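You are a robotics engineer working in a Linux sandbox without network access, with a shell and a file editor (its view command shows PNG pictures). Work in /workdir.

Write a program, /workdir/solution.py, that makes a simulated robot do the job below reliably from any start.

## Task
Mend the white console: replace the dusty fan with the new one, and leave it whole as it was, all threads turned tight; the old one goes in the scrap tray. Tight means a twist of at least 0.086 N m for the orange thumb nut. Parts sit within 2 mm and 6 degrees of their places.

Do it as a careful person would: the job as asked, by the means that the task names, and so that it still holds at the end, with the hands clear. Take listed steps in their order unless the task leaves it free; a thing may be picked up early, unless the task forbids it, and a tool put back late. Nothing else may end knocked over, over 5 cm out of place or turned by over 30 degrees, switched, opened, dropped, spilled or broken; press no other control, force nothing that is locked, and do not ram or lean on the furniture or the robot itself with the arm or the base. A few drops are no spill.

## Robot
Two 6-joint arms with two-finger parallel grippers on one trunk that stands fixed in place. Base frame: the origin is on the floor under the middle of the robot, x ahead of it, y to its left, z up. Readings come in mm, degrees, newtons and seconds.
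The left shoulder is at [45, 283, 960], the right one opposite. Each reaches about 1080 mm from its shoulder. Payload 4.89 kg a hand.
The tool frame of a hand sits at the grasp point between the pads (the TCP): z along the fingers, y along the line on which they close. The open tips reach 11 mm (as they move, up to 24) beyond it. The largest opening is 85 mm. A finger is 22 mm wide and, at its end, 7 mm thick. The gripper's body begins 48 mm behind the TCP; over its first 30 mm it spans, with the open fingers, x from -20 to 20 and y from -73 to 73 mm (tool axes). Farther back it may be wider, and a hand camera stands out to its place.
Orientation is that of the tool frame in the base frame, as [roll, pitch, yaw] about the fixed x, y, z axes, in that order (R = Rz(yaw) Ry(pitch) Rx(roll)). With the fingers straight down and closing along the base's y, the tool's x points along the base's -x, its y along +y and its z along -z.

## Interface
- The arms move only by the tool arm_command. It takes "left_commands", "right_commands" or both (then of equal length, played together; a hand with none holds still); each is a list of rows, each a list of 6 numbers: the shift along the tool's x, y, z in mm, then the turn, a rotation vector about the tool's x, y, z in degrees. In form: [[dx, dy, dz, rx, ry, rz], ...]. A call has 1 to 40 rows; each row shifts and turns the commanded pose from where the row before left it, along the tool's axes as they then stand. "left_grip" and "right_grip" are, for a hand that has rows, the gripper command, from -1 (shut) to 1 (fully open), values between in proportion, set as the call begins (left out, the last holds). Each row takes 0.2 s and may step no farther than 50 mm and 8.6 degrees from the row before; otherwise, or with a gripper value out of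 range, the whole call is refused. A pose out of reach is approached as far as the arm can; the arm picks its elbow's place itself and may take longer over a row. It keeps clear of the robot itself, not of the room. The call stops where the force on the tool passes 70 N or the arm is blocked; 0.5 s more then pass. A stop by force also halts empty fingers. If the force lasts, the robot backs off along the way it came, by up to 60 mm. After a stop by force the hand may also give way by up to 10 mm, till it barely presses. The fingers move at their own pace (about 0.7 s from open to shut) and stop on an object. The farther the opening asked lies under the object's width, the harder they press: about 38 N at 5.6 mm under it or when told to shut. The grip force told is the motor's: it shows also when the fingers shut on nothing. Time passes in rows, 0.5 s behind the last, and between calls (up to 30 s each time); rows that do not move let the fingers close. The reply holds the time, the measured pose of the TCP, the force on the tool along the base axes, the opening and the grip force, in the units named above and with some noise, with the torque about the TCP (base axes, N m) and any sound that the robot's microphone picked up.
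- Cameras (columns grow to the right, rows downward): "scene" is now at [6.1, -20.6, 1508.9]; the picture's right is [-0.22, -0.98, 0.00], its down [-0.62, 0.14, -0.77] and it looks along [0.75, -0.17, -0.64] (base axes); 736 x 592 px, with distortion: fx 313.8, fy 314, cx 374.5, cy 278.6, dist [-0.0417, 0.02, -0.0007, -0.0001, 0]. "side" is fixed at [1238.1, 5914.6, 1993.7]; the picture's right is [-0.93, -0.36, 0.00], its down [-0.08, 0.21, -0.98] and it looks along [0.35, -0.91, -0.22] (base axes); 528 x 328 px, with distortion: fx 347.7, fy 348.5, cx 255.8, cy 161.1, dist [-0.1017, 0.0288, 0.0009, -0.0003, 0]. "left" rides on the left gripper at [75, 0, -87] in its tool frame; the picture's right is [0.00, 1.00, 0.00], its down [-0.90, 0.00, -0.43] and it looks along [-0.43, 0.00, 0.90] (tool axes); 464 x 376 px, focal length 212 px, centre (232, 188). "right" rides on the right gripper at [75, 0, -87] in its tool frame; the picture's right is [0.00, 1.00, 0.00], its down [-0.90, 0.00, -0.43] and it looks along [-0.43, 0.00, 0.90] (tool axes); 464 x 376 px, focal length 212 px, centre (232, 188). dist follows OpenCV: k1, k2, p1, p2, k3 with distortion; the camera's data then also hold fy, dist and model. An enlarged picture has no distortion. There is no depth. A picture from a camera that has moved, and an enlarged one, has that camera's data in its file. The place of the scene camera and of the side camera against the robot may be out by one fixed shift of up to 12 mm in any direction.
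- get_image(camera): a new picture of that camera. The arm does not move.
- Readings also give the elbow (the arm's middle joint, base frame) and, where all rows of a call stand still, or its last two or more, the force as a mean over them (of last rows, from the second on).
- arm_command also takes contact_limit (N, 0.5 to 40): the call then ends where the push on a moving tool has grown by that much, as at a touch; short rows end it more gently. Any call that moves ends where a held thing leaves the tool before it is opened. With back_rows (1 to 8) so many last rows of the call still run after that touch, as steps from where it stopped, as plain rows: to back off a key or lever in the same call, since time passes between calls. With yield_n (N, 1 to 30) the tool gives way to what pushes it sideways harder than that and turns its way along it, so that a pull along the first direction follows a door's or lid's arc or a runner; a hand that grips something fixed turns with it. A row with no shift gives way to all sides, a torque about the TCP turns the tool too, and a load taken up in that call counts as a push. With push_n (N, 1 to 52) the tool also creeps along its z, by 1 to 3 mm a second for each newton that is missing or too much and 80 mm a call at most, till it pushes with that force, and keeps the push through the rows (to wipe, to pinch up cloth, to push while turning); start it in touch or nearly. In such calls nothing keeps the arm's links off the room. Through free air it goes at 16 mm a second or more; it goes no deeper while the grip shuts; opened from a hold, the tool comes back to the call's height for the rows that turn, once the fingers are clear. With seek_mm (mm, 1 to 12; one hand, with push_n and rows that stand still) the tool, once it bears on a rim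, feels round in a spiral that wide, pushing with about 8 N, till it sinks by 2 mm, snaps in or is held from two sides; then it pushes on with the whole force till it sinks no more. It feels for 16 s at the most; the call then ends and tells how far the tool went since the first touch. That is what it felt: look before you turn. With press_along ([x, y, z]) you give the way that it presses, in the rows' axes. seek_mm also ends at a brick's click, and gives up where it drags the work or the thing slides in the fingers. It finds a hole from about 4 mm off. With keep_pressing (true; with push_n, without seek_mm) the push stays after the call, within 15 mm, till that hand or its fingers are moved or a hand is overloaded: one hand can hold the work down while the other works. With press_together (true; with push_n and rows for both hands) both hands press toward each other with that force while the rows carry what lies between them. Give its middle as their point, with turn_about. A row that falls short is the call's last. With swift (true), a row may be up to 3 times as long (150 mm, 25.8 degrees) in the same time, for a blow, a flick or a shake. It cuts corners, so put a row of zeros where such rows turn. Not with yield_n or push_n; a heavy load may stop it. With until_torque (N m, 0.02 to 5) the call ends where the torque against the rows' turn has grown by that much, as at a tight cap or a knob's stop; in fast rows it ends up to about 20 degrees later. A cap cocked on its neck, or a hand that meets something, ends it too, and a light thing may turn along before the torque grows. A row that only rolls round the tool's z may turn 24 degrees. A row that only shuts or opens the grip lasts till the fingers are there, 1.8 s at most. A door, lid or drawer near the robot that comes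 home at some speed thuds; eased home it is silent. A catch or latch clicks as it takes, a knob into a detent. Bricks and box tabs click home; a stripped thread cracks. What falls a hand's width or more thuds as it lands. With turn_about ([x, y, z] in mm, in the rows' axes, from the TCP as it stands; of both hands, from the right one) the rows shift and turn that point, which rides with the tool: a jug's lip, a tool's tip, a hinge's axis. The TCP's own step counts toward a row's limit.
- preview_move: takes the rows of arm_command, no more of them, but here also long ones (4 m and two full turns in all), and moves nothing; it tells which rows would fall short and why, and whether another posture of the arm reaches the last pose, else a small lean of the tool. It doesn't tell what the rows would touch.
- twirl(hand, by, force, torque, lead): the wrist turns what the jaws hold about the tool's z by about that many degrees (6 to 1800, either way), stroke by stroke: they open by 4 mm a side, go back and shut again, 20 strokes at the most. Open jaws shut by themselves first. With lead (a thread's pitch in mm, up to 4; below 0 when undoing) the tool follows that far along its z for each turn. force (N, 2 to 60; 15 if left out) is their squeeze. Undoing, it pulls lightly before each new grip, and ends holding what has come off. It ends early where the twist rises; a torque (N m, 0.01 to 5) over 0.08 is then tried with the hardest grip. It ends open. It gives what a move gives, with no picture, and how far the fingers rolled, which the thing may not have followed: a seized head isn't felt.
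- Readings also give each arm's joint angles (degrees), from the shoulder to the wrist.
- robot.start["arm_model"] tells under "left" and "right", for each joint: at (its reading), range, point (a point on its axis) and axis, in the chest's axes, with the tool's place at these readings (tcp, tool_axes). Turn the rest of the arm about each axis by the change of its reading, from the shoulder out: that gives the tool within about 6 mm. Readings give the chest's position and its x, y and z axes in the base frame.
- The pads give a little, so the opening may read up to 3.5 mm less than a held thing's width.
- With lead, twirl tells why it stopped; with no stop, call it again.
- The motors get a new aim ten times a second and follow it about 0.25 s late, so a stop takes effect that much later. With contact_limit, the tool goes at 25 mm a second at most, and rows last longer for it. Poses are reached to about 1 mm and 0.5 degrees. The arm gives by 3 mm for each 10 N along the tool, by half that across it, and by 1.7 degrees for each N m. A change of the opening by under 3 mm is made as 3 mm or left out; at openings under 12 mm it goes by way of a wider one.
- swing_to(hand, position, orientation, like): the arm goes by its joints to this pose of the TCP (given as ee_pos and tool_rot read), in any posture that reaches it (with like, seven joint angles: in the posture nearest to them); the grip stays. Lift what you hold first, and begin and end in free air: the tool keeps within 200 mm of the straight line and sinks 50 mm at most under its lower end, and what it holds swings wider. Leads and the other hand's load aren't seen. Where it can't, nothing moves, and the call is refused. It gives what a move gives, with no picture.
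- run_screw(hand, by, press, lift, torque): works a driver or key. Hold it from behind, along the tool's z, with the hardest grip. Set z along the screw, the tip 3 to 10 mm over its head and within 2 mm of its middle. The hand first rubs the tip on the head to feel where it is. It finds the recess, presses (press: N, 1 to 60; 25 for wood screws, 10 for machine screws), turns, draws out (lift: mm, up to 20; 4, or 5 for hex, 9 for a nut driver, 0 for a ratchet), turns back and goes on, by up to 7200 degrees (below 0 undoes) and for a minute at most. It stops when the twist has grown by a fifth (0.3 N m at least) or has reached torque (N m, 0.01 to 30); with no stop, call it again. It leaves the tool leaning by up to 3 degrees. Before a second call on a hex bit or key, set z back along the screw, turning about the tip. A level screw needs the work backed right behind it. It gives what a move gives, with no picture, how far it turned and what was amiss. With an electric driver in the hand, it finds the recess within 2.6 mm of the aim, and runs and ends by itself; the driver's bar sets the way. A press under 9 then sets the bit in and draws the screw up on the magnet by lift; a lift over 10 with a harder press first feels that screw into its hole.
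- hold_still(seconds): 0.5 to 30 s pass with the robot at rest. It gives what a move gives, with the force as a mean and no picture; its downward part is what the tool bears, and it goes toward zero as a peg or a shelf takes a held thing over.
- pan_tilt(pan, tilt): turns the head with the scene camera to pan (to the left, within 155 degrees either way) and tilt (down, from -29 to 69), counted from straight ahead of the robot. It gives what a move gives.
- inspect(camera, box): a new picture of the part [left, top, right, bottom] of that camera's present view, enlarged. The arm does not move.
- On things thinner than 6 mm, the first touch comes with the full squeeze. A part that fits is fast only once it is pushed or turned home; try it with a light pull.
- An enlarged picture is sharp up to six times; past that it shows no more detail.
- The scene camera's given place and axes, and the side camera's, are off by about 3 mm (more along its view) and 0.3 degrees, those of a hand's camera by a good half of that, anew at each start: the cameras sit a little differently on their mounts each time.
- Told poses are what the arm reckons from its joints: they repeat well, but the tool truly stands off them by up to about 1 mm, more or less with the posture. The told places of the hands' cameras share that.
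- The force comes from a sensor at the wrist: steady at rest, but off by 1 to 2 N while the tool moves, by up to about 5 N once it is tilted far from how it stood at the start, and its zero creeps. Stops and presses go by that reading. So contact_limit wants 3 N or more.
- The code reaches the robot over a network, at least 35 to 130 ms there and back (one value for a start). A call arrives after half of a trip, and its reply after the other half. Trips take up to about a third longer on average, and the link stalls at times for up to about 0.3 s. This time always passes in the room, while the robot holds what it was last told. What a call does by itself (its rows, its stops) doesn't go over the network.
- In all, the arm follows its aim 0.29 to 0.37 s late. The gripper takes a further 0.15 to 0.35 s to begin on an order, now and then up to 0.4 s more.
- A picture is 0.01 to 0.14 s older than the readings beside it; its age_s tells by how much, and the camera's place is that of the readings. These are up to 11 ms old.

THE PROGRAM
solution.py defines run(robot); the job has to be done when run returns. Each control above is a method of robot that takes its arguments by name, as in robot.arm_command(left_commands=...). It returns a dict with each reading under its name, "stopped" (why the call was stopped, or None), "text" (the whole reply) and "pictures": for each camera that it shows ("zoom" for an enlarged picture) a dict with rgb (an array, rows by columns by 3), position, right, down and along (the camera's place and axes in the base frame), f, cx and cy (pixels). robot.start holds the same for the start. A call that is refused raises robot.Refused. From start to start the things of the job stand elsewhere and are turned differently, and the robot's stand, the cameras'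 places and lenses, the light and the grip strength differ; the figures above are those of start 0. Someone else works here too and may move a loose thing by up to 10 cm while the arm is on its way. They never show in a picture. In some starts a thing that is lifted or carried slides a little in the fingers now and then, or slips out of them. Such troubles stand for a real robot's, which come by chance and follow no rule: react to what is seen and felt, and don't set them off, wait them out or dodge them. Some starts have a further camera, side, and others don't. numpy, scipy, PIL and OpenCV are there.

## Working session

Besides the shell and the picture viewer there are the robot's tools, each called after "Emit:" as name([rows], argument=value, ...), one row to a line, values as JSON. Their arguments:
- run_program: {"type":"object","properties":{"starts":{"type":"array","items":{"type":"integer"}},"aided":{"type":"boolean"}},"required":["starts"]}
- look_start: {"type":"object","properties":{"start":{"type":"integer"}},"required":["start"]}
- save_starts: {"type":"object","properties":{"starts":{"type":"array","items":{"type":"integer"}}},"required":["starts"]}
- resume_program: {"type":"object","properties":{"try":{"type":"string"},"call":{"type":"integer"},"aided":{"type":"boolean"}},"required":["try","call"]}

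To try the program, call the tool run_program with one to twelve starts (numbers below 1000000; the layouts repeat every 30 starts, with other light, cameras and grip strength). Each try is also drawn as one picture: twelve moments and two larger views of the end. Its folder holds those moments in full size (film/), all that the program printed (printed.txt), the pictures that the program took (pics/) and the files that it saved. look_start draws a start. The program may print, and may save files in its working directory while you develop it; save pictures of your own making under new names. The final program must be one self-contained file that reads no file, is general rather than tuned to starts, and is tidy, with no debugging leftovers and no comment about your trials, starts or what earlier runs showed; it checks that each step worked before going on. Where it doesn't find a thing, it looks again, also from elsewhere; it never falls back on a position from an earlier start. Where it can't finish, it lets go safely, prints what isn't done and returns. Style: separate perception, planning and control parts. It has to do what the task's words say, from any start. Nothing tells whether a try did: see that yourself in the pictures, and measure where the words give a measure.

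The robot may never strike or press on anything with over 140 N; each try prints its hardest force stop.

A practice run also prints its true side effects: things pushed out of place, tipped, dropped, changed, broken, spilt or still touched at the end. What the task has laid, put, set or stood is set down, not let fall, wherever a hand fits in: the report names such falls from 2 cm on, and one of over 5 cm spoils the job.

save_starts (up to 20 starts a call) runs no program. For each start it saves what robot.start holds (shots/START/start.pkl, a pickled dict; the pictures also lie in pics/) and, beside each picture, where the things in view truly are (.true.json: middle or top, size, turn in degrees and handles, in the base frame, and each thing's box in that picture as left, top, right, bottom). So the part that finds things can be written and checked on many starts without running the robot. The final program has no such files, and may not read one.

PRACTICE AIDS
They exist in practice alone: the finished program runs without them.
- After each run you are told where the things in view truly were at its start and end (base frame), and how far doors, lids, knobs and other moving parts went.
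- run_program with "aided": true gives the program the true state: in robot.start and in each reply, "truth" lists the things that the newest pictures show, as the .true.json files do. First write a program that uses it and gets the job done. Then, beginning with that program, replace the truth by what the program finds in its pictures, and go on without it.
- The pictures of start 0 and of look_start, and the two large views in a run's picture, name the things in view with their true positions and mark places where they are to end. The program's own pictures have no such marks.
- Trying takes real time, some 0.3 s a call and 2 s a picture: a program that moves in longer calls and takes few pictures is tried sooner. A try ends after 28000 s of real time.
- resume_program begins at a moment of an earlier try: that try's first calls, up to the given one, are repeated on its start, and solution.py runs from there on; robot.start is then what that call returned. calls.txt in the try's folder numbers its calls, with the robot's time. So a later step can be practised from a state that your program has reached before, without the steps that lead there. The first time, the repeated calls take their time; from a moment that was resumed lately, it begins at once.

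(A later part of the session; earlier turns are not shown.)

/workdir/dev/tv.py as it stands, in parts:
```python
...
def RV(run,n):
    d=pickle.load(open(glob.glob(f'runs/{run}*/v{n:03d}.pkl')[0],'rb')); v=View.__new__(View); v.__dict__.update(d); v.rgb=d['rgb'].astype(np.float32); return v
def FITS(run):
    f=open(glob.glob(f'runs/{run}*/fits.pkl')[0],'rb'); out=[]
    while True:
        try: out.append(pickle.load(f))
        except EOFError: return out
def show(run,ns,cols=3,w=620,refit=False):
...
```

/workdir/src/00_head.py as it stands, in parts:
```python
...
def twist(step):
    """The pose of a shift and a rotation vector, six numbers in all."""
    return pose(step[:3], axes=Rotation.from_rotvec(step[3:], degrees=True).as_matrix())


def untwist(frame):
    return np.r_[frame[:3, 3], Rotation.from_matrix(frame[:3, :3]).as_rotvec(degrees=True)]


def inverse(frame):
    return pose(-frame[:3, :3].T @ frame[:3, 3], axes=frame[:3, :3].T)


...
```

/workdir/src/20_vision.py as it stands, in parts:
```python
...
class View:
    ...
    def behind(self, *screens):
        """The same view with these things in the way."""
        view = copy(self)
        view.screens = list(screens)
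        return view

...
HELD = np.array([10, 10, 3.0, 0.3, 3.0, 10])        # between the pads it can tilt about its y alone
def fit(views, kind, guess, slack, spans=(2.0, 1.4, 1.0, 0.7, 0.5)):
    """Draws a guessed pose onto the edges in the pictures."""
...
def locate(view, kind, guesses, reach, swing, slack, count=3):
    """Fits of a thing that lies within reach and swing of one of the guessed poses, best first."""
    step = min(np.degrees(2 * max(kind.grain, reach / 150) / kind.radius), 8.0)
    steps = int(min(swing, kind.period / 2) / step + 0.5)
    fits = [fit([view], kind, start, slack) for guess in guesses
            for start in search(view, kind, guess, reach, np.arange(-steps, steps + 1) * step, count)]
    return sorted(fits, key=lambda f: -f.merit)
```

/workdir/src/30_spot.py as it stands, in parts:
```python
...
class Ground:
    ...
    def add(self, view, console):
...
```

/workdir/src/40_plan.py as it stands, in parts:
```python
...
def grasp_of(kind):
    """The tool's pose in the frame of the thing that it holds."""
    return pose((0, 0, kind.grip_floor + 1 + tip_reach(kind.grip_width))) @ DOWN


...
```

Emit:
run_program(starts=[3], aided=true)

```text
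start 3: the program ran to its end; ended at 576 s after 364 calls; force stops 0; side effects: none; picture: runs/018_start3/film.png
truly, at the start (base frame, mm): new fan middle [555.0, -146.0, 755.0], turned 99.0 degrees; fan hatch middle [781.0, -180.0, 821.0], turned -45.0 degrees; scrap top [697.0, 39.0, 754.0], turned -45.0 degrees; blue flat plug middle [583.0, 214.0, 749.0], turned 135.0 degrees; yellow small plug middle [604.0, 182.0, 749.0], turned 135.0 degrees; purple small plug middle [549.0, 233.0, 749.0], turned 135.0 degrees; red flat plug middle [528.0, 266.0, 749.0], turned 135.0 degrees; green small plug middle [494.0, 286.0, 749.0], turned 135.0 degrees; yellow lead middle [704.0, 281.0, 747.0]; purple lead middle [648.0, 333.0, 747.0]; scrap tray middle [697.0, 39.0, 762.0], turned -45.0 degrees; blue lead middle [684.0, 315.0, 747.0]; white console middle [781.0, -180.0, 784.0], turned -45.0 degrees; lead mat middle [653.0, 337.0, 742.0], turned -45.0 degrees; red lead middle [629.0, 368.0, 747.0]; green lead middle [594.0, 386.0, 747.0]
truly, at the end (base frame, mm): new fan middle [784.0, -180.0, 783.0], turned 135.0 degrees; fan guard middle [784.0, -181.0, 796.0], turned -45.0 degrees; dust filter middle [553.0, -11.0, 757.0], turned -45.0 degrees; orange thumb nut middle [437.0, -64.0, 745.0], turned -75.0 degrees; orange thumb nut middle [601.0, 78.0, 755.0], turned -56.0 degrees; fan hatch middle [395.0, 34.0, 749.0], turned -45.0 degrees; dusty fan middle [696.0, 40.0, 761.0], turned -45.0 degrees; scrap top [697.0, 39.0, 754.0], turned -45.0 degrees; scrap tray middle [697.0, 39.0, 762.0], turned -45.0 degrees; yellow small plug middle [604.0, 182.0, 749.0], turned 135.0 degrees; blue flat plug middle [583.0, 214.0, 749.0],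 turned 135.0 degrees; purple small plug middle [549.0, 233.0, 749.0], turned 135.0 degrees; red flat plug middle [528.0, 266.0, 749.0], turned 135.0 degrees; green small plug middle [494.0, 286.0, 749.0], turned 135.0 degrees; yellow lead middle [704.0, 281.0, 747.0]; blue lead middle [684.0, 315.0, 747.0]
Setback: the second nut is off the middle of the fingers.
Setback: the second nut does not go into its seat.
Setback: the second nut is off the middle of the fingers.
Setback: the second nut is off the middle of the fingers.
Setback: the second nut is off the middle of the fingers.
Setback: the second nut is not to be made out in the fingers.
Setback: the second nut does not go into its seat.
Stopped: the second nut does not go into its seat. Not done: fit the second nut; fit the first nut; fit the dust filter; fit the hatch; check the work.
time 576.0 calls 364 views 62
```

```bash
cd /workdir; dev/lg 018 170 | awk '/^take_out guard/,0' | head -70;  sed -e "s/ right joints allow[^]]*\]//; s/ left joints allow[^]]*\]//" runs/018*/log.txt | awk '/^put_in second nut/,0' | cut -c1-200 | head -130
```

```text
take_out guard t247 #114
take guard t247 #114
    fit v16 CONSOLE [0.05 0.17 0.04] y0.02 t0.03 vs guess [ 0.05  0.17  0.04  0.   -0.03  0.02] q [0.99] seen 0.95 0.1s
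    fit v17 GUARD [ -0.13  -0.03 -26.84] y-0.03 t0.10 vs guess [-0.13 -0.03  0.16 -0.02 -0.1  -0.03] q [0.85, 0.39, 0.37] seen 1.00 0.1s
close_on guard t250 #118
    held [ 0.01  0.    0.04  0.2   0.   -0.31]
lay_aside  t258 #123
measure_held  t260 #124
    fit v18 GUARD [-175.99  -44.06   21.59] y-0.58 t0.38 vs guess [ 0.01 -0.09 -0.36  0.05 -0.07  0.01] q [0.82, 0.8, 0.79, 0.75] seen 0.56 0.3s
    held [ 0.02 -0.09 -0.32  0.24 -0.07 -0.3 ]
set_down  t260 #125
STEP 7 call 129
scrap  t266 #129
take dusty fan t266 #129
    fit v19 CONSOLE [ 0.07 -0.03 -0.04] y-0.01 t0.03 vs guess [ 0.07 -0.03 -0.04 -0.    0.03 -0.01] q [1.0] seen 0.95 0.1s
    fit v20 FAN [ -0.24  -0.07 -41.73] y-0.01 t0.11 vs guess [-0.24 -0.07  0.27 -0.01  0.11 -0.01] q [0.97, 0.38, 0.19] seen 0.78 0.1s
close_on dusty fan t270 #133
    held [-0.41  0.    0.81 -0.1   0.    0.1 ]
find scrap tray t278 #138
    fit v21 TRAY [-217.26   93.89  -69.41] y-0.00 t0.21 vs guess [-1.9   0.48  8.7   0.16  0.03  0.1 ] q [0.96, 0.96, 0.96, 0.96] seen 0.53 0.4s
measure_held  t280 #140
    fit v22 FAN [-215.39   94.11   28.06] y-0.10 t0.05 vs guess [ 0.14 -0.14 -0.25 -0.01  0.13 -0.1 ] q [0.92, 0.92, 0.92, 0.6] seen 0.74 0.2s
    held [-0.28 -0.14  0.57 -0.11  0.13 -0.01]
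set_down  t280 #141
find scrap tray t287 #145
    fit v23 TRAY [-216.57   93.56  -68.58] y-0.25 t1.73 vs guess [ 0.69 -0.32  9.53 -0.6  -1.59 -0.26] q [0.83, 0.82, 0.82, 0.81] seen 1.00 0.4s
find dusty fan t289 #147
    fit v24 FAN [-216.64   94.42  -63.91] y89.91 t0.10 vs guess [ 0.2  -0.51 14.2   0.08 -0.05  0.03] q [0.99, 0.99, 0.99, 0.99] seen 0.78 0.7s
STEP 8 call 149
put_in new fan t293 #149
take new fan t293 #149
find new fan t293 #149
    fit v25 FAN [-183.67 -135.17  -70.97] y-36.03 t10.06 vs guess [-0.36  1.21  7.29  8.04  5.98 -0.47] q [0.96, 0.96, 0.96, 0.96] seen 0.78 0.7s
close_on new fan t297 #152
    held [-0.16  0.    0.32  0.25  0.17 -0.16]
lower_into_seat new fan t306 #157
measure_held  t308 #159
    fit v27 FAN [ 0.75 -0.08 28.61] y0.01 t0.96 vs guess [-0.31 -0.02  0.81  0.68 -0.05  0.24] q [0.86, 0.86, 0.47, 0.37] seen 0.75 0.2s
    held [-0.47 -0.02  1.13  0.93  0.12  0.08]
    fit v26 CONSOLE [-0.06  0.03  0.02] y0.01 t0.03 vs guess [-0.06  0.03  0.02 -0.   -0.03  0.01] q [0.98] seen 0.83 0.1s
    fit v28 CONSOLE [ 0.   -0.31 -0.06] y-0.02 t0.04 vs guess [ 0.   -0.31 -0.06  0.    0.04 -0.02] q [1.0] seen 0.96 0.1s
    fit v29 FAN [  0.38   0.6  -42.04] y0.00 t0.11 vs guess [ 0.38  0.6  -0.04  0.05 -0.1   0.  ] q [0.91, 0.42, 0.3] seen 0.78 0.1s
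STEP 9 call 167
put_in guard t317 #167
take guard t317 #167
find guard t317 #167
    fit v30 GUARD [-176.31  -42.7   -68.37] y0.07 t0.20 vs guess [ 0.24  0.33  9.85 -0.1  -0.13  0.07] q [0.89, 0.89, 0.89, 0.89] seen 1.00 1.0s
close_on guard t319 #169
    held [-0.31  0.   -0.44  0.3  -0.    0.08]
lower_into_seat guard t327 #174
measure_held  t329 #176
    fit v32 GUARD [ 0.19  0.49 22.  ] y0.02 t1.94 vs guess [-0.34 -0.11  0.07  0.08  2.05 -0.02] q [0.8, 0.8, 0.77, 0.7] seen 0.57 0.3s
    held [-0.65 -0.11 -0.37  0.38  2.05  0.07]
    fit v31 CONSOLE [ 0.17  0.32 -0.01] y0.02 t0.00 vs guess [ 0.17  0.32 -0.01  0.    0.    0.02] q [1.0] seen 0.64 0.1s
    fit v33 CONSOLE [-0.14 -0.02  0.03] y-0.00 t0.03 vs guess [-0.14 -0.02  0.03 -0.   -0.03 -0.  ] q [1.0] seen 0.95 0.1s
    fit v34 GUARD [  0.41   0.55 -26.92] y0.12 t0.12 vs guess [ 0.41  0.55  0.08 -0.04 -0.11  0.12] q [0.88, 0.41, 0.37] seen 1.00 0.1s
STEP 10 call 185
put_in second nut t338 #185
take second nut t338 #185
find second nut t338 #185
    fit v35 NUT [-316.69   52.34  -64.16] y-1.37 t0.06 vs guess [-1.54  0.43 14.    0.    0.   -1.37] q [0.93, 0.92, 0.29, 0.29] seen 0.78 0.1s
close_on second nut t341 #187
    held [-0.29  0.    0.33 -0.1   0.2   0.02]
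lower_into_seat second nut t349 #192
measure_held  t351 #194
    fit v37 NUT [24.35 24.97 24.15] y-9.98 t0.10 vs guess [-0.89 -0.14 -0.   -0.   -0.   -9.98] q [0.69, 0.21] seen 0.63 0.0s
    held [-1.18 -0.14  0.33 -0.12  0.19 -9.96]
    fit v36 CONSOLE [-0.05 -0.11 -0.04] y0.03 t0.03 vs guess [-0.05 -0.11 -0.04  0.01  0.03  0.03] q [1.0] seen 0.37 0.1s
!! lower_into_seat Mishap the second nut is off the middle of the fingers
!! put_in Mishap the second nut is off the middle of the fingers
put_in second nut t338 #185
take second nut t338 #185
find second nut t338 #185
  #186 t341  n7 {'t_grip': 1.0} [-315.21   51.61   49.41] y-0.02 t0.08 j78 F [0.4, -0.2, -0.7] Tz -0.01 w 85.1 0.0 
  #187 view 35 zoom
    fit v35 NUT [-316.69   52.34  -64.16] y-1.37 t0.06 vs guess [-1.54  0.43 14.    0.    0.   -1.37] q [0.93, 0.92, 0.29, 0.29] seen 0.78 0.1s
close_on second nut t341 #187
  #188 t343  n2 {'t_grip': -0.36} [-316.58   52.51  -24.49] y-0.02 t0.28 j78 F [-0.1, -1.9, -0.8] Tz -0.01 w 27.2 0.1 
  #189 t345  n4 {'_limit': 6} [-316.43   52.52  -38.79] y-0.02 t0.28 j78 F [-0.4, -1.5, -1.1] Tz 0.0 w 27.2 0.1 
  #190 t346  n1 {'t_grip': -1.0} [-316.5    52.45  -38.89] y-0.02 t0.28 j78 F [-0.1, -1.1, -1.0] Tz 0.0 w 14.7 34.0 
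      TRUE orange thumb nut [-315.49   53.19  -67.19] y-21.72 t0.06 tilt 2 {}
    held [-0.29  0.    0.33 -0.1   0.2   0.02]
  #191 t347  n2 {'_limit': 20} [-316.43   52.52  -34.99] y-0.02 t0.28 j78 F [0.1, -0.2, -1.1] Tz -0.01 w 14.7 33.9 
      TRUE orange thumb nut [-315.49   53.19  -63.19] y-21.72 t0.06 tilt 2 {}
  #192 t349  n2 {} [-316.56   52.95   50.01] y-0.02 t0.24 j78 F [0.3, -1.0, -1.0] Tz -0.01 w 14.7 33.3 
      TRUE orange thumb nut [-315.55   53.11   21.81] y-21.72 t0.06 tilt 2 {}
lower_into_seat second nut t349 #192
  #193 t351  n8 {} [25.12 24.92 49.61] y-0.02 t0.20 j53 F [0.3, -0.3, -1.2] Tz 0.01 w 14.7 34.3 
      TRUE orange thumb nut [26.83 25.09 22.01] y-21.72 t0.06 tilt 2 {}
  #194 view 36
measure_held  t351 #194
  #195 view 37 zoom
    fit v37 NUT [24.35 24.97 24.15] y-9.98 t0.10 vs guess [-0.89 -0.14 -0.   -0.   -0.   -9.98] q [0.69, 0.21] seen 0.63 0.0s
    held [-1.18 -0.14  0.33 -0.12  0.19 -9.96]
    fit v36 CONSOLE [-0.05 -0.11 -0.04] y0.03 t0.03 vs guess [-0.05 -0.11 -0.04  0.01  0.03  0.03] q [1.0] seen 0.37 0.1s
!! lower_into_seat Mishap the second nut is off the middle of the fingers
!! put_in Mishap the second nut is off the middle of the fingers
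put_in second nut t351 #195
lay_aside  t351 #195
  #196 t354  n8 {} [-316.56   52.05   49.7 ] y-0.05 t0.30 j78 F [1.3, -1.2, -0.7] Tz -0.01 w 14.7 33.9 
      TRUE orange thumb nut [-315.47   52.     21.7 ] y-21.75 t0.07 tilt 2 {}
measure_held  t354 #196
  #197 view 38 zoom
    fit v38 NUT [-317.96   52.25   24.13] y-12.32 t0.09 vs guess [-0.07  0.08 -0.   -0.    0.   -2.31] q [0.56, 0.21] seen 0.62 0.0s
    held [ -1.24  -0.06   0.33  -0.12   0.19 -12.27]
set_down  t354 #197
  #198 t355  n2 {} [-315.01   52.73  -11.7 ] y12.25 t0.40 j65 F [0.5, -0.2, -0.3] Tz 0.0 w 14.7 33.5 
      TRUE orange thumb nut [-313.99   53.47  -39.29] y-9.75 t0.07 tilt 2 {}
  #199 t358  n12 {'_limit': 4.0} [-314.77   52.83  -39.7 ] y12.25 t0.35 j65 F [0.3, -0.7, 0.8] Tz -0.01 w 14.7 34.0 stopped in row 10 touch
      TRUE orange thumb nut [-313.96   53.49  -67.29] y-9.75 t0.07 tilt 2 {}
  #200 t359  n1 {'t_grip': -0.36} [-314.77   52.83  -39.7 ] y12.25 t0.32 j65 F [0.2, -0.9, -0.1] Tz -0.01 w 26.9 0.2 
      TRUE orange thumb nut [-313.96   53.49  -67.29] y-9.75 t0.07 tilt 0 {}
  #201 t360  n1 {} [-314.66   52.66   -9.8 ] y12.25 t0.35 j65 F [0.1, -0.8, -1.5] Tz -0.01 w 27.2 0.1 
take second nut t360 #201
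find second nut t360 #201
  #202 t362  n2 {'t_grip': 1.0} [-316.84   52.33   49.6 ] y-0.15 t0.27 j78 F [0.5, -0.6, -0.3] Tz -0.03 w 85.1 0.1 
  #203 view 39 zoom
    fit v39 NUT [-315.07   52.74  -64.31] y-6.27 t0.07 vs guess [ 0.99  0.11 14.   -0.    0.   -6.27] q [0.94, 0.91, 0.31, 0.3] seen 0.77 0.1s
close_on second nut t362 #203
  #204 t363  n2 {'t_grip': -0.36} [-315.     53.03  -25.1 ] y0.25 t0.23 j78 F [0.6, -0.4, -0.6] Tz 0.0 w 27.2 0.1 
  #205 t365  n4 {'_limit': 6} [-315.33   52.68  -38.4 ] y0.25 t0.23 j78 F [0.4, -0.2, -0.9] Tz 0.0 w 27.2 0.1 
  #206 t366  n1 {'t_grip': -1.0} [-315.41   52.61  -38.4 ] y0.25 t0.23 j78 F [0.4, -0.5, -0.4] Tz -0.01 w 15.7 33.8 
      TRUE orange thumb nut [-313.25   52.78  -67.29] y-11.75 t0.07 tilt 1 {}
    held [ 0.27  0.   -0.31  0.2   0.1  -0.25]
  #207 t368  n2 {'_limit': 20} [-315.41   52.75  -34.5 ] y0.25 t0.23 j78 F [0.1, 0.4, -1.4] Tz 0.0 w 15.7 34.0 
      TRUE orange thumb nut [-313.26   52.78  -63.29] y-11.75 t0.07 tilt 1 {}
  #208 t369  n2 {} [-315.15   53.04   49.8 ] y0.25 t0.21 j77 F [-0.6, -0.2, -1.2] Tz -0.01 w 15.7 34.1 
      TRUE orange thumb nut [-313.35   54.13   20.71] y-11.75 t0.07 tilt 1 {}
lower_into_seat second nut t369 #208
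  #209 t371  n8 {} [25.59 24.32 51.15] y0.25 t0.31 j53 F [-0.4, -0.9, -1.4] Tz -0.01 w 15.7 33.6 
      TRUE orange thumb nut [27.6  24.49 22.06] y-11.75 t0.07 tilt 1 {}
      TRUE orange thumb nut [27.6  24.49 22.06] y-11.75 t0.07 tilt 1 {}
  #210 view 40
measure_held  t371 #210
  #211 view 41 zoom
    fit v41 NUT [25.26 24.4  25.07] y-6.38 t0.29 vs guess [-1.06 -0.04 -0.    0.   -0.   -6.39] q [0.63, 0.35] seen 0.71 0.0s
    held [-0.8  -0.04 -0.31  0.2   0.11 -6.63]
    fit v40 CONSOLE [ 0.02  0.2  -0.01] y0.01 t0.02 vs guess [ 0.02  0.2  -0.01  0.02  0.01  0.01] q [1.0] seen 0.37 0.1s
  #212 t374  n10 {} [25.49 24.2  50.97] y-139.17 t0.43 j-168 F [-0.1, -0.7, -1.2] Tz 0.0 w 15.7 34.0 
      TRUE orange thumb nut [24.05 23.57 22.06] y-150.77 t0.07 tilt 2 {}
  #213 t375  n1 {} [23.98 24.77 12.46] y-139.07 t0.38 j-168 F [-0.5, -0.7, 3.1] Tz 0.0 w 15.7 33.7 
      TRUE orange thumb nut [ 22.68  23.58 -15.94] y-150.77 t0.07 tilt 1 {}
  #214 t377  n3 {} [21.23 24.13 10.76] y-138.97 t0.80 j-168 F [-8.3, 3.5, 1.4] Tz 0.0 w 15.7 33.5 
      TRUE orange thumb nut [ 19.15  22.86 -17.94] y-151.77 t0.07 tilt 3 {}
  #215 t378  n3 {} [22.36 24.7  11.56] y-139.17 t0.72 j-168 F [-7.2, 4.0, 2.7] Tz -0.02 w 15.2 33.2 
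      TRUE orange thumb nut [ 19.85  23.57 -17.94] y-158.77 t0.07 tilt 11 {}
  #216 t380  n3 {} [23.99 23.78 11.66] y-138.97 t1.07 j-168 F [-9.6, 3.3, 3.6] Tz 0.0 w 15.2 33.9 
      TRUE orange thumb nut [ 21.27  22.16 -18.94] y-158.77 t0.07 tilt 12 {}
  #217 t381  n3 {'_limit': 5} [24.34 23.57 11.66] y-138.87 t1.15 j-168 F [-5.4, 1.8, 2.4] Tz 0.0 w 14.7 33.8 stopped in row 3 touch
      TRUE orange thumb nut [ 21.27  22.16 -18.94] y-159.77 t0.07 tilt 12 {}
  #218 t382  n1 {} [24.2  23.29 11.56] y-139.27 t0.18 j-168 F [-9.8, 1.5, 2.8] Tz 0.01 w 14.7 33.7 
      TRUE orange thumb nut [ 21.27  22.16 -18.94] y-159.77 t0.07 tilt 11 {}
  #219 t383  n3 {} [24.13 23.64 11.56] y-139.27 t0.13 j-168 F [-12.6, -1.0, 4.1] Tz 0.02 w 14.7 33.7 
  #220 t384  n3 {} [23.7  24.06 11.66] y-139.17 t0.28 j-168 F [-11.5, 0.6, 2.9] Tz -0.01 w 14.7 33.5 
  #221 t386  n3 {'_limit': 5} [23.92 24.14 11.66] y-139.07 t0.35 j-168 F [-6.6, -0.7, 1.6] Tz -0.01 w 14.7 34.2 stopped in row 3 touch
      TRUE orange thumb nut [ 21.27  22.16 -18.94] y-160.77 t0.07 tilt 12 {}
  #222 t387  n1 {} [24.06 24.   11.66] y-138.97 t0.19 j-168 F [-12.3, 0.0, 3.2] Tz -0.01 w 14.7 33.0 
  #223 t388  n3 {} [24.06 24.28 11.66] y-139.37 t0.40 j-168 F [-12.1, 0.8, 3.4] Tz -0.02 w 14.7 33.6 
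      TRUE new fan [  0.88   1.58 -40.97] y-179.77 t0.07 tilt 0 {}
      TRUE fan guard [  0.86   1.57 -25.97] y0.23 t0.07 tilt 0 {}
  #224 t390  n3 {} [24.2  24.   11.66] y-139.17 t0.37 j-168 F [-10.8, 2.3, 2.3] Tz -0.01 w 14.7 33.6 
  #225 t391  n3 {'_limit': 5} [24.27 23.93 11.76] y-139.07 t0.37 j-168 F [-1.4, -0.6, -0.3] Tz -0.01 w 14.7 33.4 stopped in row 2 touch
      TRUE orange thumb nut [ 21.27  22.16 -18.94] y-160.77 t0.07 tilt 13 {}
  #226 t392  n1 {} [24.27 24.07 11.76] y-139.07 t0.44 j-168 F [-3.5, -0.6, 1.1] Tz -0.02 w 14.7 33.7 
  #227 t393  n3 {} [24.55 23.93 11.66] y-139.57 t0.50 j-168 F [-4.8, 0.4, 3.4] Tz -0.01 w 14.7 34.3 
  #228 t395  n3 {} [24.41 24.07 11.66] y-139.07 t0.50 j-168 F [-4.2, 0.0, 4.6] Tz -0.02 w 14.7 34.0 
  #229 t396  n3 {} [24.13 24.49 11.56] y-138.87 t0.65 j-168 F [-4.3, 2.0, 3.3] Tz 0.0 w 14.7 33.9 
  #230 t397  n3 {'_limit': 5} [24.13 24.35 11.56] y-138.97 t0.51 j-168 F [-3.1, 0.2, 2.9] Tz 0.0 w 14.7 33.7 stopped in row 3 touch
  #231 t398  n1 {} [24.34 24.42 11.56] y-139.37 t0.65 j-168 F [-7.6, 1.9, 3.8] Tz 0.01 w 14.7 33.9 
  #232 t400  n3 {} [24.27 24.49 11.56] y-139.17 t0.65 j-168 F [-7.4, 1.1, 3.3] Tz -0.01 w 14.7 33.9 
  #233 t401  n3 {} [24.48 24.42 11.56] y-139.17 t0.57 j-168 F [-10.7, 1.1, 4.2] Tz 0.0 w 14.7 33.6 
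      TRUE orange thumb nut [ 21.98  22.87 -18.94] y-160.77 t0.07 tilt 13 {}
      TRUE white console [  0.91   0.17 -66.97] y0.23 t0.07 tilt 0 {}
  #234 t402  n3 {} [24.62 24.42 11.56] y-139.07 t0.64 j-168 F [-10.3, 0.8, 4.4] Tz -0.01 w 14.7 34.4 
  #235 t403  n3 {'_limit': 5} [24.62 24.   11.66] y-138.97 t0.44 j-168 F [-0.2, -0.3, 1.5] Tz 0.0 w 14.7 33.5 stopped in row 3 touch
  #236 t404  n1 {} [24.48 24.28 11.56] y-139.07 t0.65 j-168 F [-2.8, -2.2, 2.2] Tz -0.01 w 14.7 34.2 
  #237 t406  n3 {} [23.34 25.41 11.66] y-139.47 t0.40 j-168 F [-3.4, 0.7, 3.8] Tz -0.01 w 14.7 33.5 
      TRUE orange thumb nut [ 19.85  23.57 -18.94] y-160.77 t0.07 tilt 13 {}
  #238 t407  n3 {} [23.42 25.48 11.66] y-138.97 t0.53 j-168 F [-4.8, 2.5, 3.6] Tz -0.01 w 14.7 33.8 
      TRUE orange thumb nut [ 20.56  24.28 -18.94] y-160.77 t0.07 tilt 13 {}
  #239 t409  n3 {} [23.84 25.2  11.56] y-139.27 t0.34 j-168 F [-4.2, 0.7, 3.4] Tz -0.01 w 14.7 33.9 
      TRUE orange thumb nut [ 21.27  23.57 -18.94] y-160.77 t0.07 tilt 13 {}
  #240 t410  n3 {'_limit': 5} [23.91 24.98 11.66] y-139.27 t0.47 j-168 F [-1.8, 0.8, 1.2] Tz -0.02 w 14.7 33.3 stopped in row 3 touch
      TRUE orange thumb nut [ 20.56  22.86 -18.94] y-160.77 t0.07 tilt 13 {}
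  #241 t411  n1 {} [24.27 24.77 11.56] y-139.17 t0.43 j-168 F [-4.5, 0.8, 3.3] Tz -0.01 w 14.7 33.9 
  #242 t412  n3 {'_limit': 5} [24.27 24.63 11.56] y-139.07 t0.51 j-168 F [-2.2, -0.9, 1.8] Tz -0.01 w 14.7 34.2 stopped in row 3 touch
!! lower_into_seat Mishap the second nut does not go into its seat
!! put_in Mishap the second nut does not go into its seat
put_in second nut t412 #242
lay_aside  t412 #242
  #243 t413  n1 {} [25.78 24.34 49.27] y-139.07 t0.28 j-168 F [0.1, -0.6, -1.0] Tz -0.03 w 14.7 33.7 
      TRUE orange thumb nut [23.35 22.86 19.06] y-160.77 t0.07 tilt 13 {}
  #244 t416  n10 {} [25.71 24.83 49.97] y0.13 t0.33 j53 F [0.6, -0.8, -0.7] Tz -0.01 w 14.7 33.5 
      TRUE orange thumb nut [29.7  25.   20.07] y-21.77 t0.07 tilt 13 {}
  #245 t418  n8 {} [-316.73   53.77   49.37] y-0.37 t0.08 j78 F [0.4, -0.8, -0.3] Tz 0.0 w 14.7 33.5 
      TRUE orange thumb nut [-313.37   54.01   18.67] y-21.77 t0.07 tilt 13 {}
measure_held  t418 #245
  #246 view 42 zoom
    fit v42 NUT [-316.66   53.81   23.3 ] y-7.33 t0.22 vs guess [ 0.57  0.04  0.   -0.   -0.   -0.34] q [0.45, 0.13] seen 0.62 0.0s
    held [-0.8  -0.04 -0.31  0.2   0.11 -6.63]
```

```bash
cd /workdir && cat > /tmp/a.py <<'E'
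exec(open('dev/tv.py').read())
for run,ns in (('018',(18,32,27)),('017',(30,))):
  done=set()
  for n,name,gs,a,k,res,scr in FITS(run):
    if n not in ns or n in done: continue
    done.add(n); v=RV(run,n).behind(); kind=globals()[name]; guess=v.tool@v.held
    H=lambda f: '%.2f %s'%(f.merit,untwist(grasp_of(kind)@inverse(v.tool)@f.place))
    for drop, tilt in ((0, 0), (-4, 0), (0, -7), (0, 7)):
        f=locate(v, kind, [guess @ twist(np.r_[0, 0, drop, 0, tilt, 0])], 10, 6, HELD, count=2)[0]
        g=fit([v],kind,f.place,HELD); h=fit([v],kind,g.place,HELD)
        print(n,name,drop,tilt,H(f),'|',H(g),'|',H(h))
show('018',[18,32,25,35,37,41],cols=3,w=620)
E
python3 /tmp/a.py; sed -e "s/ right joints allow[^]]*\]//; s/ left joints allow[^]]*\]//" runs/018*/log.txt | awk '/^put_in new fan/,/^put_in second nut/' | cut -c1-170 | grep -v "view [0-9]"
```

```text
18 GUARD 0 0 0.80 [ 0.02 -0.09 -0.31  0.24 -0.07 -0.29] | 0.82 [ 0.02 -0.09 -0.33  0.27 -0.07 -0.28] | 0.81 [ 0.02 -0.08 -0.32  0.3  -0.07 -0.27]
18 GUARD -4 0 0.80 [-0.09 -0.13 -0.81  0.19  1.5  -0.35] | 0.80 [-0.1  -0.13 -0.79  0.17  1.52 -0.36] | 0.80 [-0.1  -0.13 -0.79  0.15  1.52 -0.36]
18 GUARD 0 -7 0.76 [ 0.09 -0.07  0.12  0.23 -1.38 -0.29] | 0.82 [ 0.02 -0.09 -0.33  0.27 -0.08 -0.28] | 0.82 [ 0.02 -0.08 -0.32  0.3  -0.07 -0.27]
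18 GUARD 0 7 0.79 [-0.11 -0.12 -0.79  0.19  1.56 -0.34] | 0.79 [-0.1  -0.13 -0.8   0.17  1.52 -0.35] | 0.80 [-0.1  -0.13 -0.8   0.15  1.52 -0.36]
27 FAN 0 0 0.86 [-0.48 -0.02  1.14  0.93  0.12  0.09] | 0.86 [-0.48 -0.01  1.14  1.    0.12  0.11] | 0.86 [-0.48 -0.01  1.14  1.01  0.12  0.11]
27 FAN -4 0 0.50 [ 0.49 -0.02  0.28  0.33  0.34 -0.62] | 0.86 [-0.48 -0.02  1.14  0.94  0.12  0.09] | 0.86 [-0.48 -0.01  1.14  1.    0.12  0.11]
27 FAN 0 -7 0.86 [-0.47 -0.02  1.14  0.93  0.12  0.09] | 0.86 [-0.48 -0.01  1.14  1.    0.12  0.11] | 0.86 [-0.48 -0.01  1.14  1.01  0.12  0.11]
27 FAN 0 7 0.35 [-1.03 -0.29  0.18  0.22  2.58 -0.4 ] | 0.86 [-0.48 -0.02  1.14  0.93  0.13  0.09] | 0.86 [-0.48 -0.01  1.14  1.    0.12  0.11]
32 GUARD 0 0 0.78 [-0.51 -0.1   0.17  0.4   0.09  0.13] | 0.78 [-0.51 -0.09  0.17  0.48  0.09  0.16] | 0.78 [-0.51 -0.09  0.17  0.54  0.09  0.18]
32 GUARD -4 0 0.80 [-0.6  -0.11 -0.4   0.34  1.89  0.06] | 0.78 [-0.59 -0.15 -0.41  0.38  1.86  0.03] | 0.78 [-0.59 -0.14 -0.42  0.44  1.85  0.07]
32 GUARD 0 -7 0.70 [-0.48 -0.15  0.68  0.32 -1.36  0.13] | 0.78 [-0.52 -0.11  0.2   0.4   0.09  0.11] | 0.78 [-0.51 -0.09  0.17  0.48  0.09  0.16]
32 GUARD 0 7 0.80 [-0.65 -0.11 -0.36  0.38  2.05  0.06] | 0.78 [-0.59 -0.14 -0.42  0.44  1.86  0.07] | 0.78 [-0.59 -0.14 -0.42  0.48  1.85  0.08]
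30 GUARD 0 0 0.80 [-0.93  0.16 -0.21  0.01  0.29 -0.13] | 0.80 [-0.92  0.13 -0.22  0.08  0.32 -0.16] | 0.80 [-0.92  0.14 -0.22  0.14  0.32 -0.13]
30 GUARD -4 0 0.76 [-0.97  0.1  -0.73 -0.04  1.72 -0.23] | 0.79 [-0.98  0.12 -0.63  0.02  1.58 -0.19] | 0.80 [-0.98  0.13 -0.64  0.06  1.58 -0.17]
30 GUARD 0 -7 0.58 [-0.74 -0.07  2.07 -0.06 -7.39 -0.29] | 0.51 [-0.85  0.1   2.3  -0.05 -7.17 -0.25] | 0.50 [-0.84  0.12  2.34 -0.05 -7.3  -0.21]
30 GUARD 0 7 0.78 [-1.02  0.1  -0.88 -0.04  2.33 -0.22] | 0.74 [-0.87  0.03 -0.83 -0.02  1.54 -0.3 ] | 0.78 [-1.    0.11 -0.63  0.01  1.64 -0.22]
put_in new fan t293 #149
take new fan t293 #149
find new fan t293 #149
  #150 t296  n6 {} [-217.18   94.06   49.25] y-35.91 t0.26 j107 F [-0.1, -0.7, -0.4] Tz 0.01 w 84.8 0.1 
  #151 t297  n5 {'t_grip': 1.0} [-185.1  -137.07   48.3 ] y-36.21 t0.50 j97 F [0.0, -0.7, -0.6] Tz 0.0 w 84.8 0.1 
    fit v25 FAN [-183.67 -135.17  -70.97] y-36.03 t10.06 vs guess [-0.36  1.21  7.29  8.04  5.98 -0.47] q [0.96, 0.96, 0.96, 0.96] seen 0.78 0.7s
close_on new fan t297 #152
  #153 t300  n4 {'t_grip': 0.67} [-183.88 -141.95  -32.  ] y-35.90 t9.81 j95 F [0.0, -1.0, 0.0] Tz 0.02 w 70.7 0.0 
  #154 t302  n5 {'_limit': 6} [-183.46 -138.83  -48.8 ] y-35.90 t9.75 j95 F [0.0, -0.4, -1.2] Tz -0.01 w 70.7 0.1 
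  #155 t304  n1 {'t_grip': -1.0} [-183.39 -138.9   -48.8 ] y-35.90 t9.75 j95 F [-0.1, -0.6, -1.3] Tz 0.0 w 60.0 33.7 
      TRUE new fan [-183.03 -135.69  -77.3 ] y144.29 t0.06 tilt 11 {}
    held [-0.16  0.    0.32  0.25  0.17 -0.16]
  #156 t305  n2 {'_limit': 20} [-183.25 -139.18  -45.  ] y-35.90 t9.75 j95 F [-1.1, -0.5, -1.8] Tz -0.02 w 60.0 33.9 
      TRUE new fan [-183.03 -135.7   -73.3 ] y144.29 t0.06 tilt 11 {}
  #157 t306  n2 {} [-183.89 -139.4    49.8 ] y-35.90 t9.75 j95 F [-0.8, -0.7, -2.1] Tz -0.02 w 60.0 33.6 
      TRUE new fan [-183.81 -136.48   21.7 ] y144.29 t0.06 tilt 11 {}
lower_into_seat new fan t306 #157
  #158 t308  n5 {} [ 1.3  -0.22 49.86] y-0.11 t0.16 j54 F [0.0, -0.9, -1.9] Tz -0.01 w 60.0 33.6 
      TRUE new fan [ 0.75  0.22 27.96] y-179.71 t0.06 tilt 1 {}
measure_held  t308 #159
    fit v27 FAN [ 0.75 -0.08 28.61] y0.01 t0.96 vs guess [-0.31 -0.02  0.81  0.68 -0.05  0.24] q [0.86, 0.86, 0.47, 0.37] seen 0.75 0.2s
    held [-0.47 -0.02  1.13  0.93  0.12  0.08]
    fit v26 CONSOLE [-0.06  0.03  0.02] y0.01 t0.03 vs guess [-0.06  0.03  0.02 -0.   -0.03  0.01] q [0.98] seen 0.83 0.1s
  #161 t310  n1 {} [-0.58  0.06  7.43] y-0.12 t0.66 j54 F [0.5, -0.7, -1.6] Tz 0.0 w 60.0 33.8 
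      TRUE new fan [ -0.58   0.22 -14.07] y-179.72 t0.05 tilt 0 {}
  #162 t311  n3 {} [0.19 0.56 6.53] y-0.12 t1.36 j54 F [-0.1, -0.3, -1.8] Tz 0.0 w 60.0 34.0 
      TRUE new fan [  0.13   0.93 -14.07] y-179.72 t0.05 tilt 0 {}
  #163 t314  n9 {'_limit': 10.0} [  0.62   0.73 -20.17] y-0.12 t1.05 j54 F [0.8, -0.2, 0.5] Tz -0.01 w 60.0 34.4 stopped in row 9 touch
      TRUE new fan [  0.14   0.95 -41.07] y-179.72 t0.05 tilt 0 {}
  #164 t315  n1 {'t_grip': 0.6} [  0.62   0.73 -20.27] y-0.12 t1.05 j54 F [0.6, 0.0, -1.1] Tz 0.0 w 68.8 0.0 
  #165 t317  n2 {'t_grip': 1.0} [-0.46 -0.25 50.03] y0.38 t0.20 j53 F [-0.2, -1.1, -1.6] Tz -0.01 w 84.8 0.0 
    fit v28 CONSOLE [ 0.   -0.31 -0.06] y-0.02 t0.04 vs guess [ 0.   -0.31 -0.06  0.    0.04 -0.02] q [1.0] seen 0.96 0.1s
    fit v29 FAN [  0.38   0.6  -42.04] y0.00 t0.11 vs guess [ 0.38  0.6  -0.04  0.05 -0.1   0.  ] q [0.91, 0.42, 0.3] seen 0.78 0.1s
STEP 9 call 167
put_in guard t317 #167
take guard t317 #167
find guard t317 #167
  #168 t319  n4 {'t_grip': 1.0} [-177.12  -42.64   49.27] y-0.10 t0.45 j64 F [0.6, -0.6, -0.9] Tz 0.0 w 84.8 0.0 
    fit v30 GUARD [-176.31  -42.7   -68.37] y0.07 t0.20 vs guess [ 0.24  0.33  9.85 -0.1  -0.13  0.07] q [0.89, 0.89, 0.89, 0.89] seen 1.00 1.0s
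close_on guard t319 #169
  #170 t322  n2 {'t_grip': -0.32} [-176.05  -42.72  -28.93] y-0.00 t0.27 j64 F [0.7, 0.1, -0.6] Tz -0.01 w 29.1 0.1 
  #171 t323  n3 {'_limit': 6} [-176.04  -42.71  -40.23] y-0.10 t0.27 j64 F [0.9, -0.8, -0.6] Tz -0.01 w 29.1 0.1 
  #172 t325  n1 {'t_grip': -1.0} [-176.04  -42.57  -40.23] y-0.00 t0.26 j64 F [0.2, -1.4, -0.4] Tz -0.01 w 17.6 33.3 
    held [-0.31  0.   -0.44  0.3  -0.    0.08]
  #173 t326  n2 {'_limit': 20} [-176.18  -42.71  -36.93] y-0.00 t0.36 j64 F [-0.1, -0.6, -1.4] Tz -0.01 w 17.6 34.1 
      TRUE fan guard [-176.37  -42.05  -64.23] y0.30 t0.08 tilt 0 {}
  #174 t327  n2 {} [-176.35  -42.71   49.97] y-0.10 t0.36 j64 F [-0.6, -0.8, -1.5] Tz -0.02 w 17.6 33.7 
      TRUE fan guard [-176.46  -42.12   22.77] y0.30 t0.08 tilt 0 {}
lower_into_seat guard t327 #174
  #175 t329  n4 {} [ 0.78  0.35 50.29] y-0.00 t0.26 j54 F [0.4, -0.1, -0.8] Tz 0.0 w 17.6 33.7 
      TRUE fan guard [ 0.8   0.51 22.99] y0.30 t0.08 tilt 0 {}
      TRUE fan guard [ 0.8   0.51 22.99] y0.30 t0.08 tilt 0 {}
measure_held  t329 #176
      TRUE fan guard [ 0.09  1.21 22.99] y0.30 t0.08 tilt 0 {}
    fit v32 GUARD [ 0.19  0.49 22.  ] y0.02 t1.94 vs guess [-0.34 -0.11  0.07  0.08  2.05 -0.02] q [0.8, 0.8, 0.77, 0.7] seen 0.57 0.3s
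    held [-0.65 -0.11 -0.37  0.38  2.05  0.07]
    fit v31 CONSOLE [ 0.17  0.32 -0.01] y0.02 t0.00 vs guess [ 0.17  0.32 -0.01  0.    0.    0.02] q [1.0] seen 0.64 0.1s
  #178 t330  n1 {} [-1.33  0.33 13.1 ] y-0.12 t1.97 j54 F [0.7, -0.8, -1.0] Tz -0.01 w 17.6 34.2 
      TRUE fan guard [ -0.74   0.22 -15.  ] y0.28 t0.08 tilt 2 {}
  #179 t332  n3 {} [-0.48 -0.37 12.8 ] y-0.02 t2.08 j54 F [0.3, -0.5, -0.9] Tz -0.01 w 17.6 33.5 
      TRUE fan guard [ -0.03  -0.49 -15.  ] y0.28 t0.08 tilt 2 {}
  #180 t333  n3 {} [-0.2   0.06 12.4 ] y-0.02 t2.08 j54 F [-0.5, -0.9, -0.7] Tz 0.01 w 17.6 33.6 
      TRUE fan guard [  0.68   0.22 -15.  ] y0.28 t0.08 tilt 2 {}
  #181 t335  n5 {'_limit': 10.0} [-0.26  0.42  0.7 ] y-0.02 t2.08 j54 F [0.0, -0.4, -0.6] Tz 0.0 w 17.6 33.8 stopped in row 5 touch
  #182 t336  n1 {'t_grip': -0.39} [-0.26  0.42  0.7 ] y-0.02 t2.18 j54 F [-0.1, -0.2, -1.0] Tz 0.01 w 26.4 0.0 
  #183 t338  n2 {'t_grip': 1.0} [-0.45 -0.19 49.7 ] y-0.02 t0.14 j53 F [0.2, -0.8, -1.2] Tz -0.01 w 85.1 0.0 
    fit v33 CONSOLE [-0.14 -0.02  0.03] y-0.00 t0.03 vs guess [-0.14 -0.02  0.03 -0.   -0.03 -0.  ] q [1.0] seen 0.95 0.1s
    fit v34 GUARD [  0.41   0.55 -26.92] y0.12 t0.12 vs guess [ 0.41  0.55  0.08 -0.04 -0.11  0.12] q [0.88, 0.41, 0.37] seen 1.00 0.1s
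STEP 10 call 185
put_in second nut t338 #185
```

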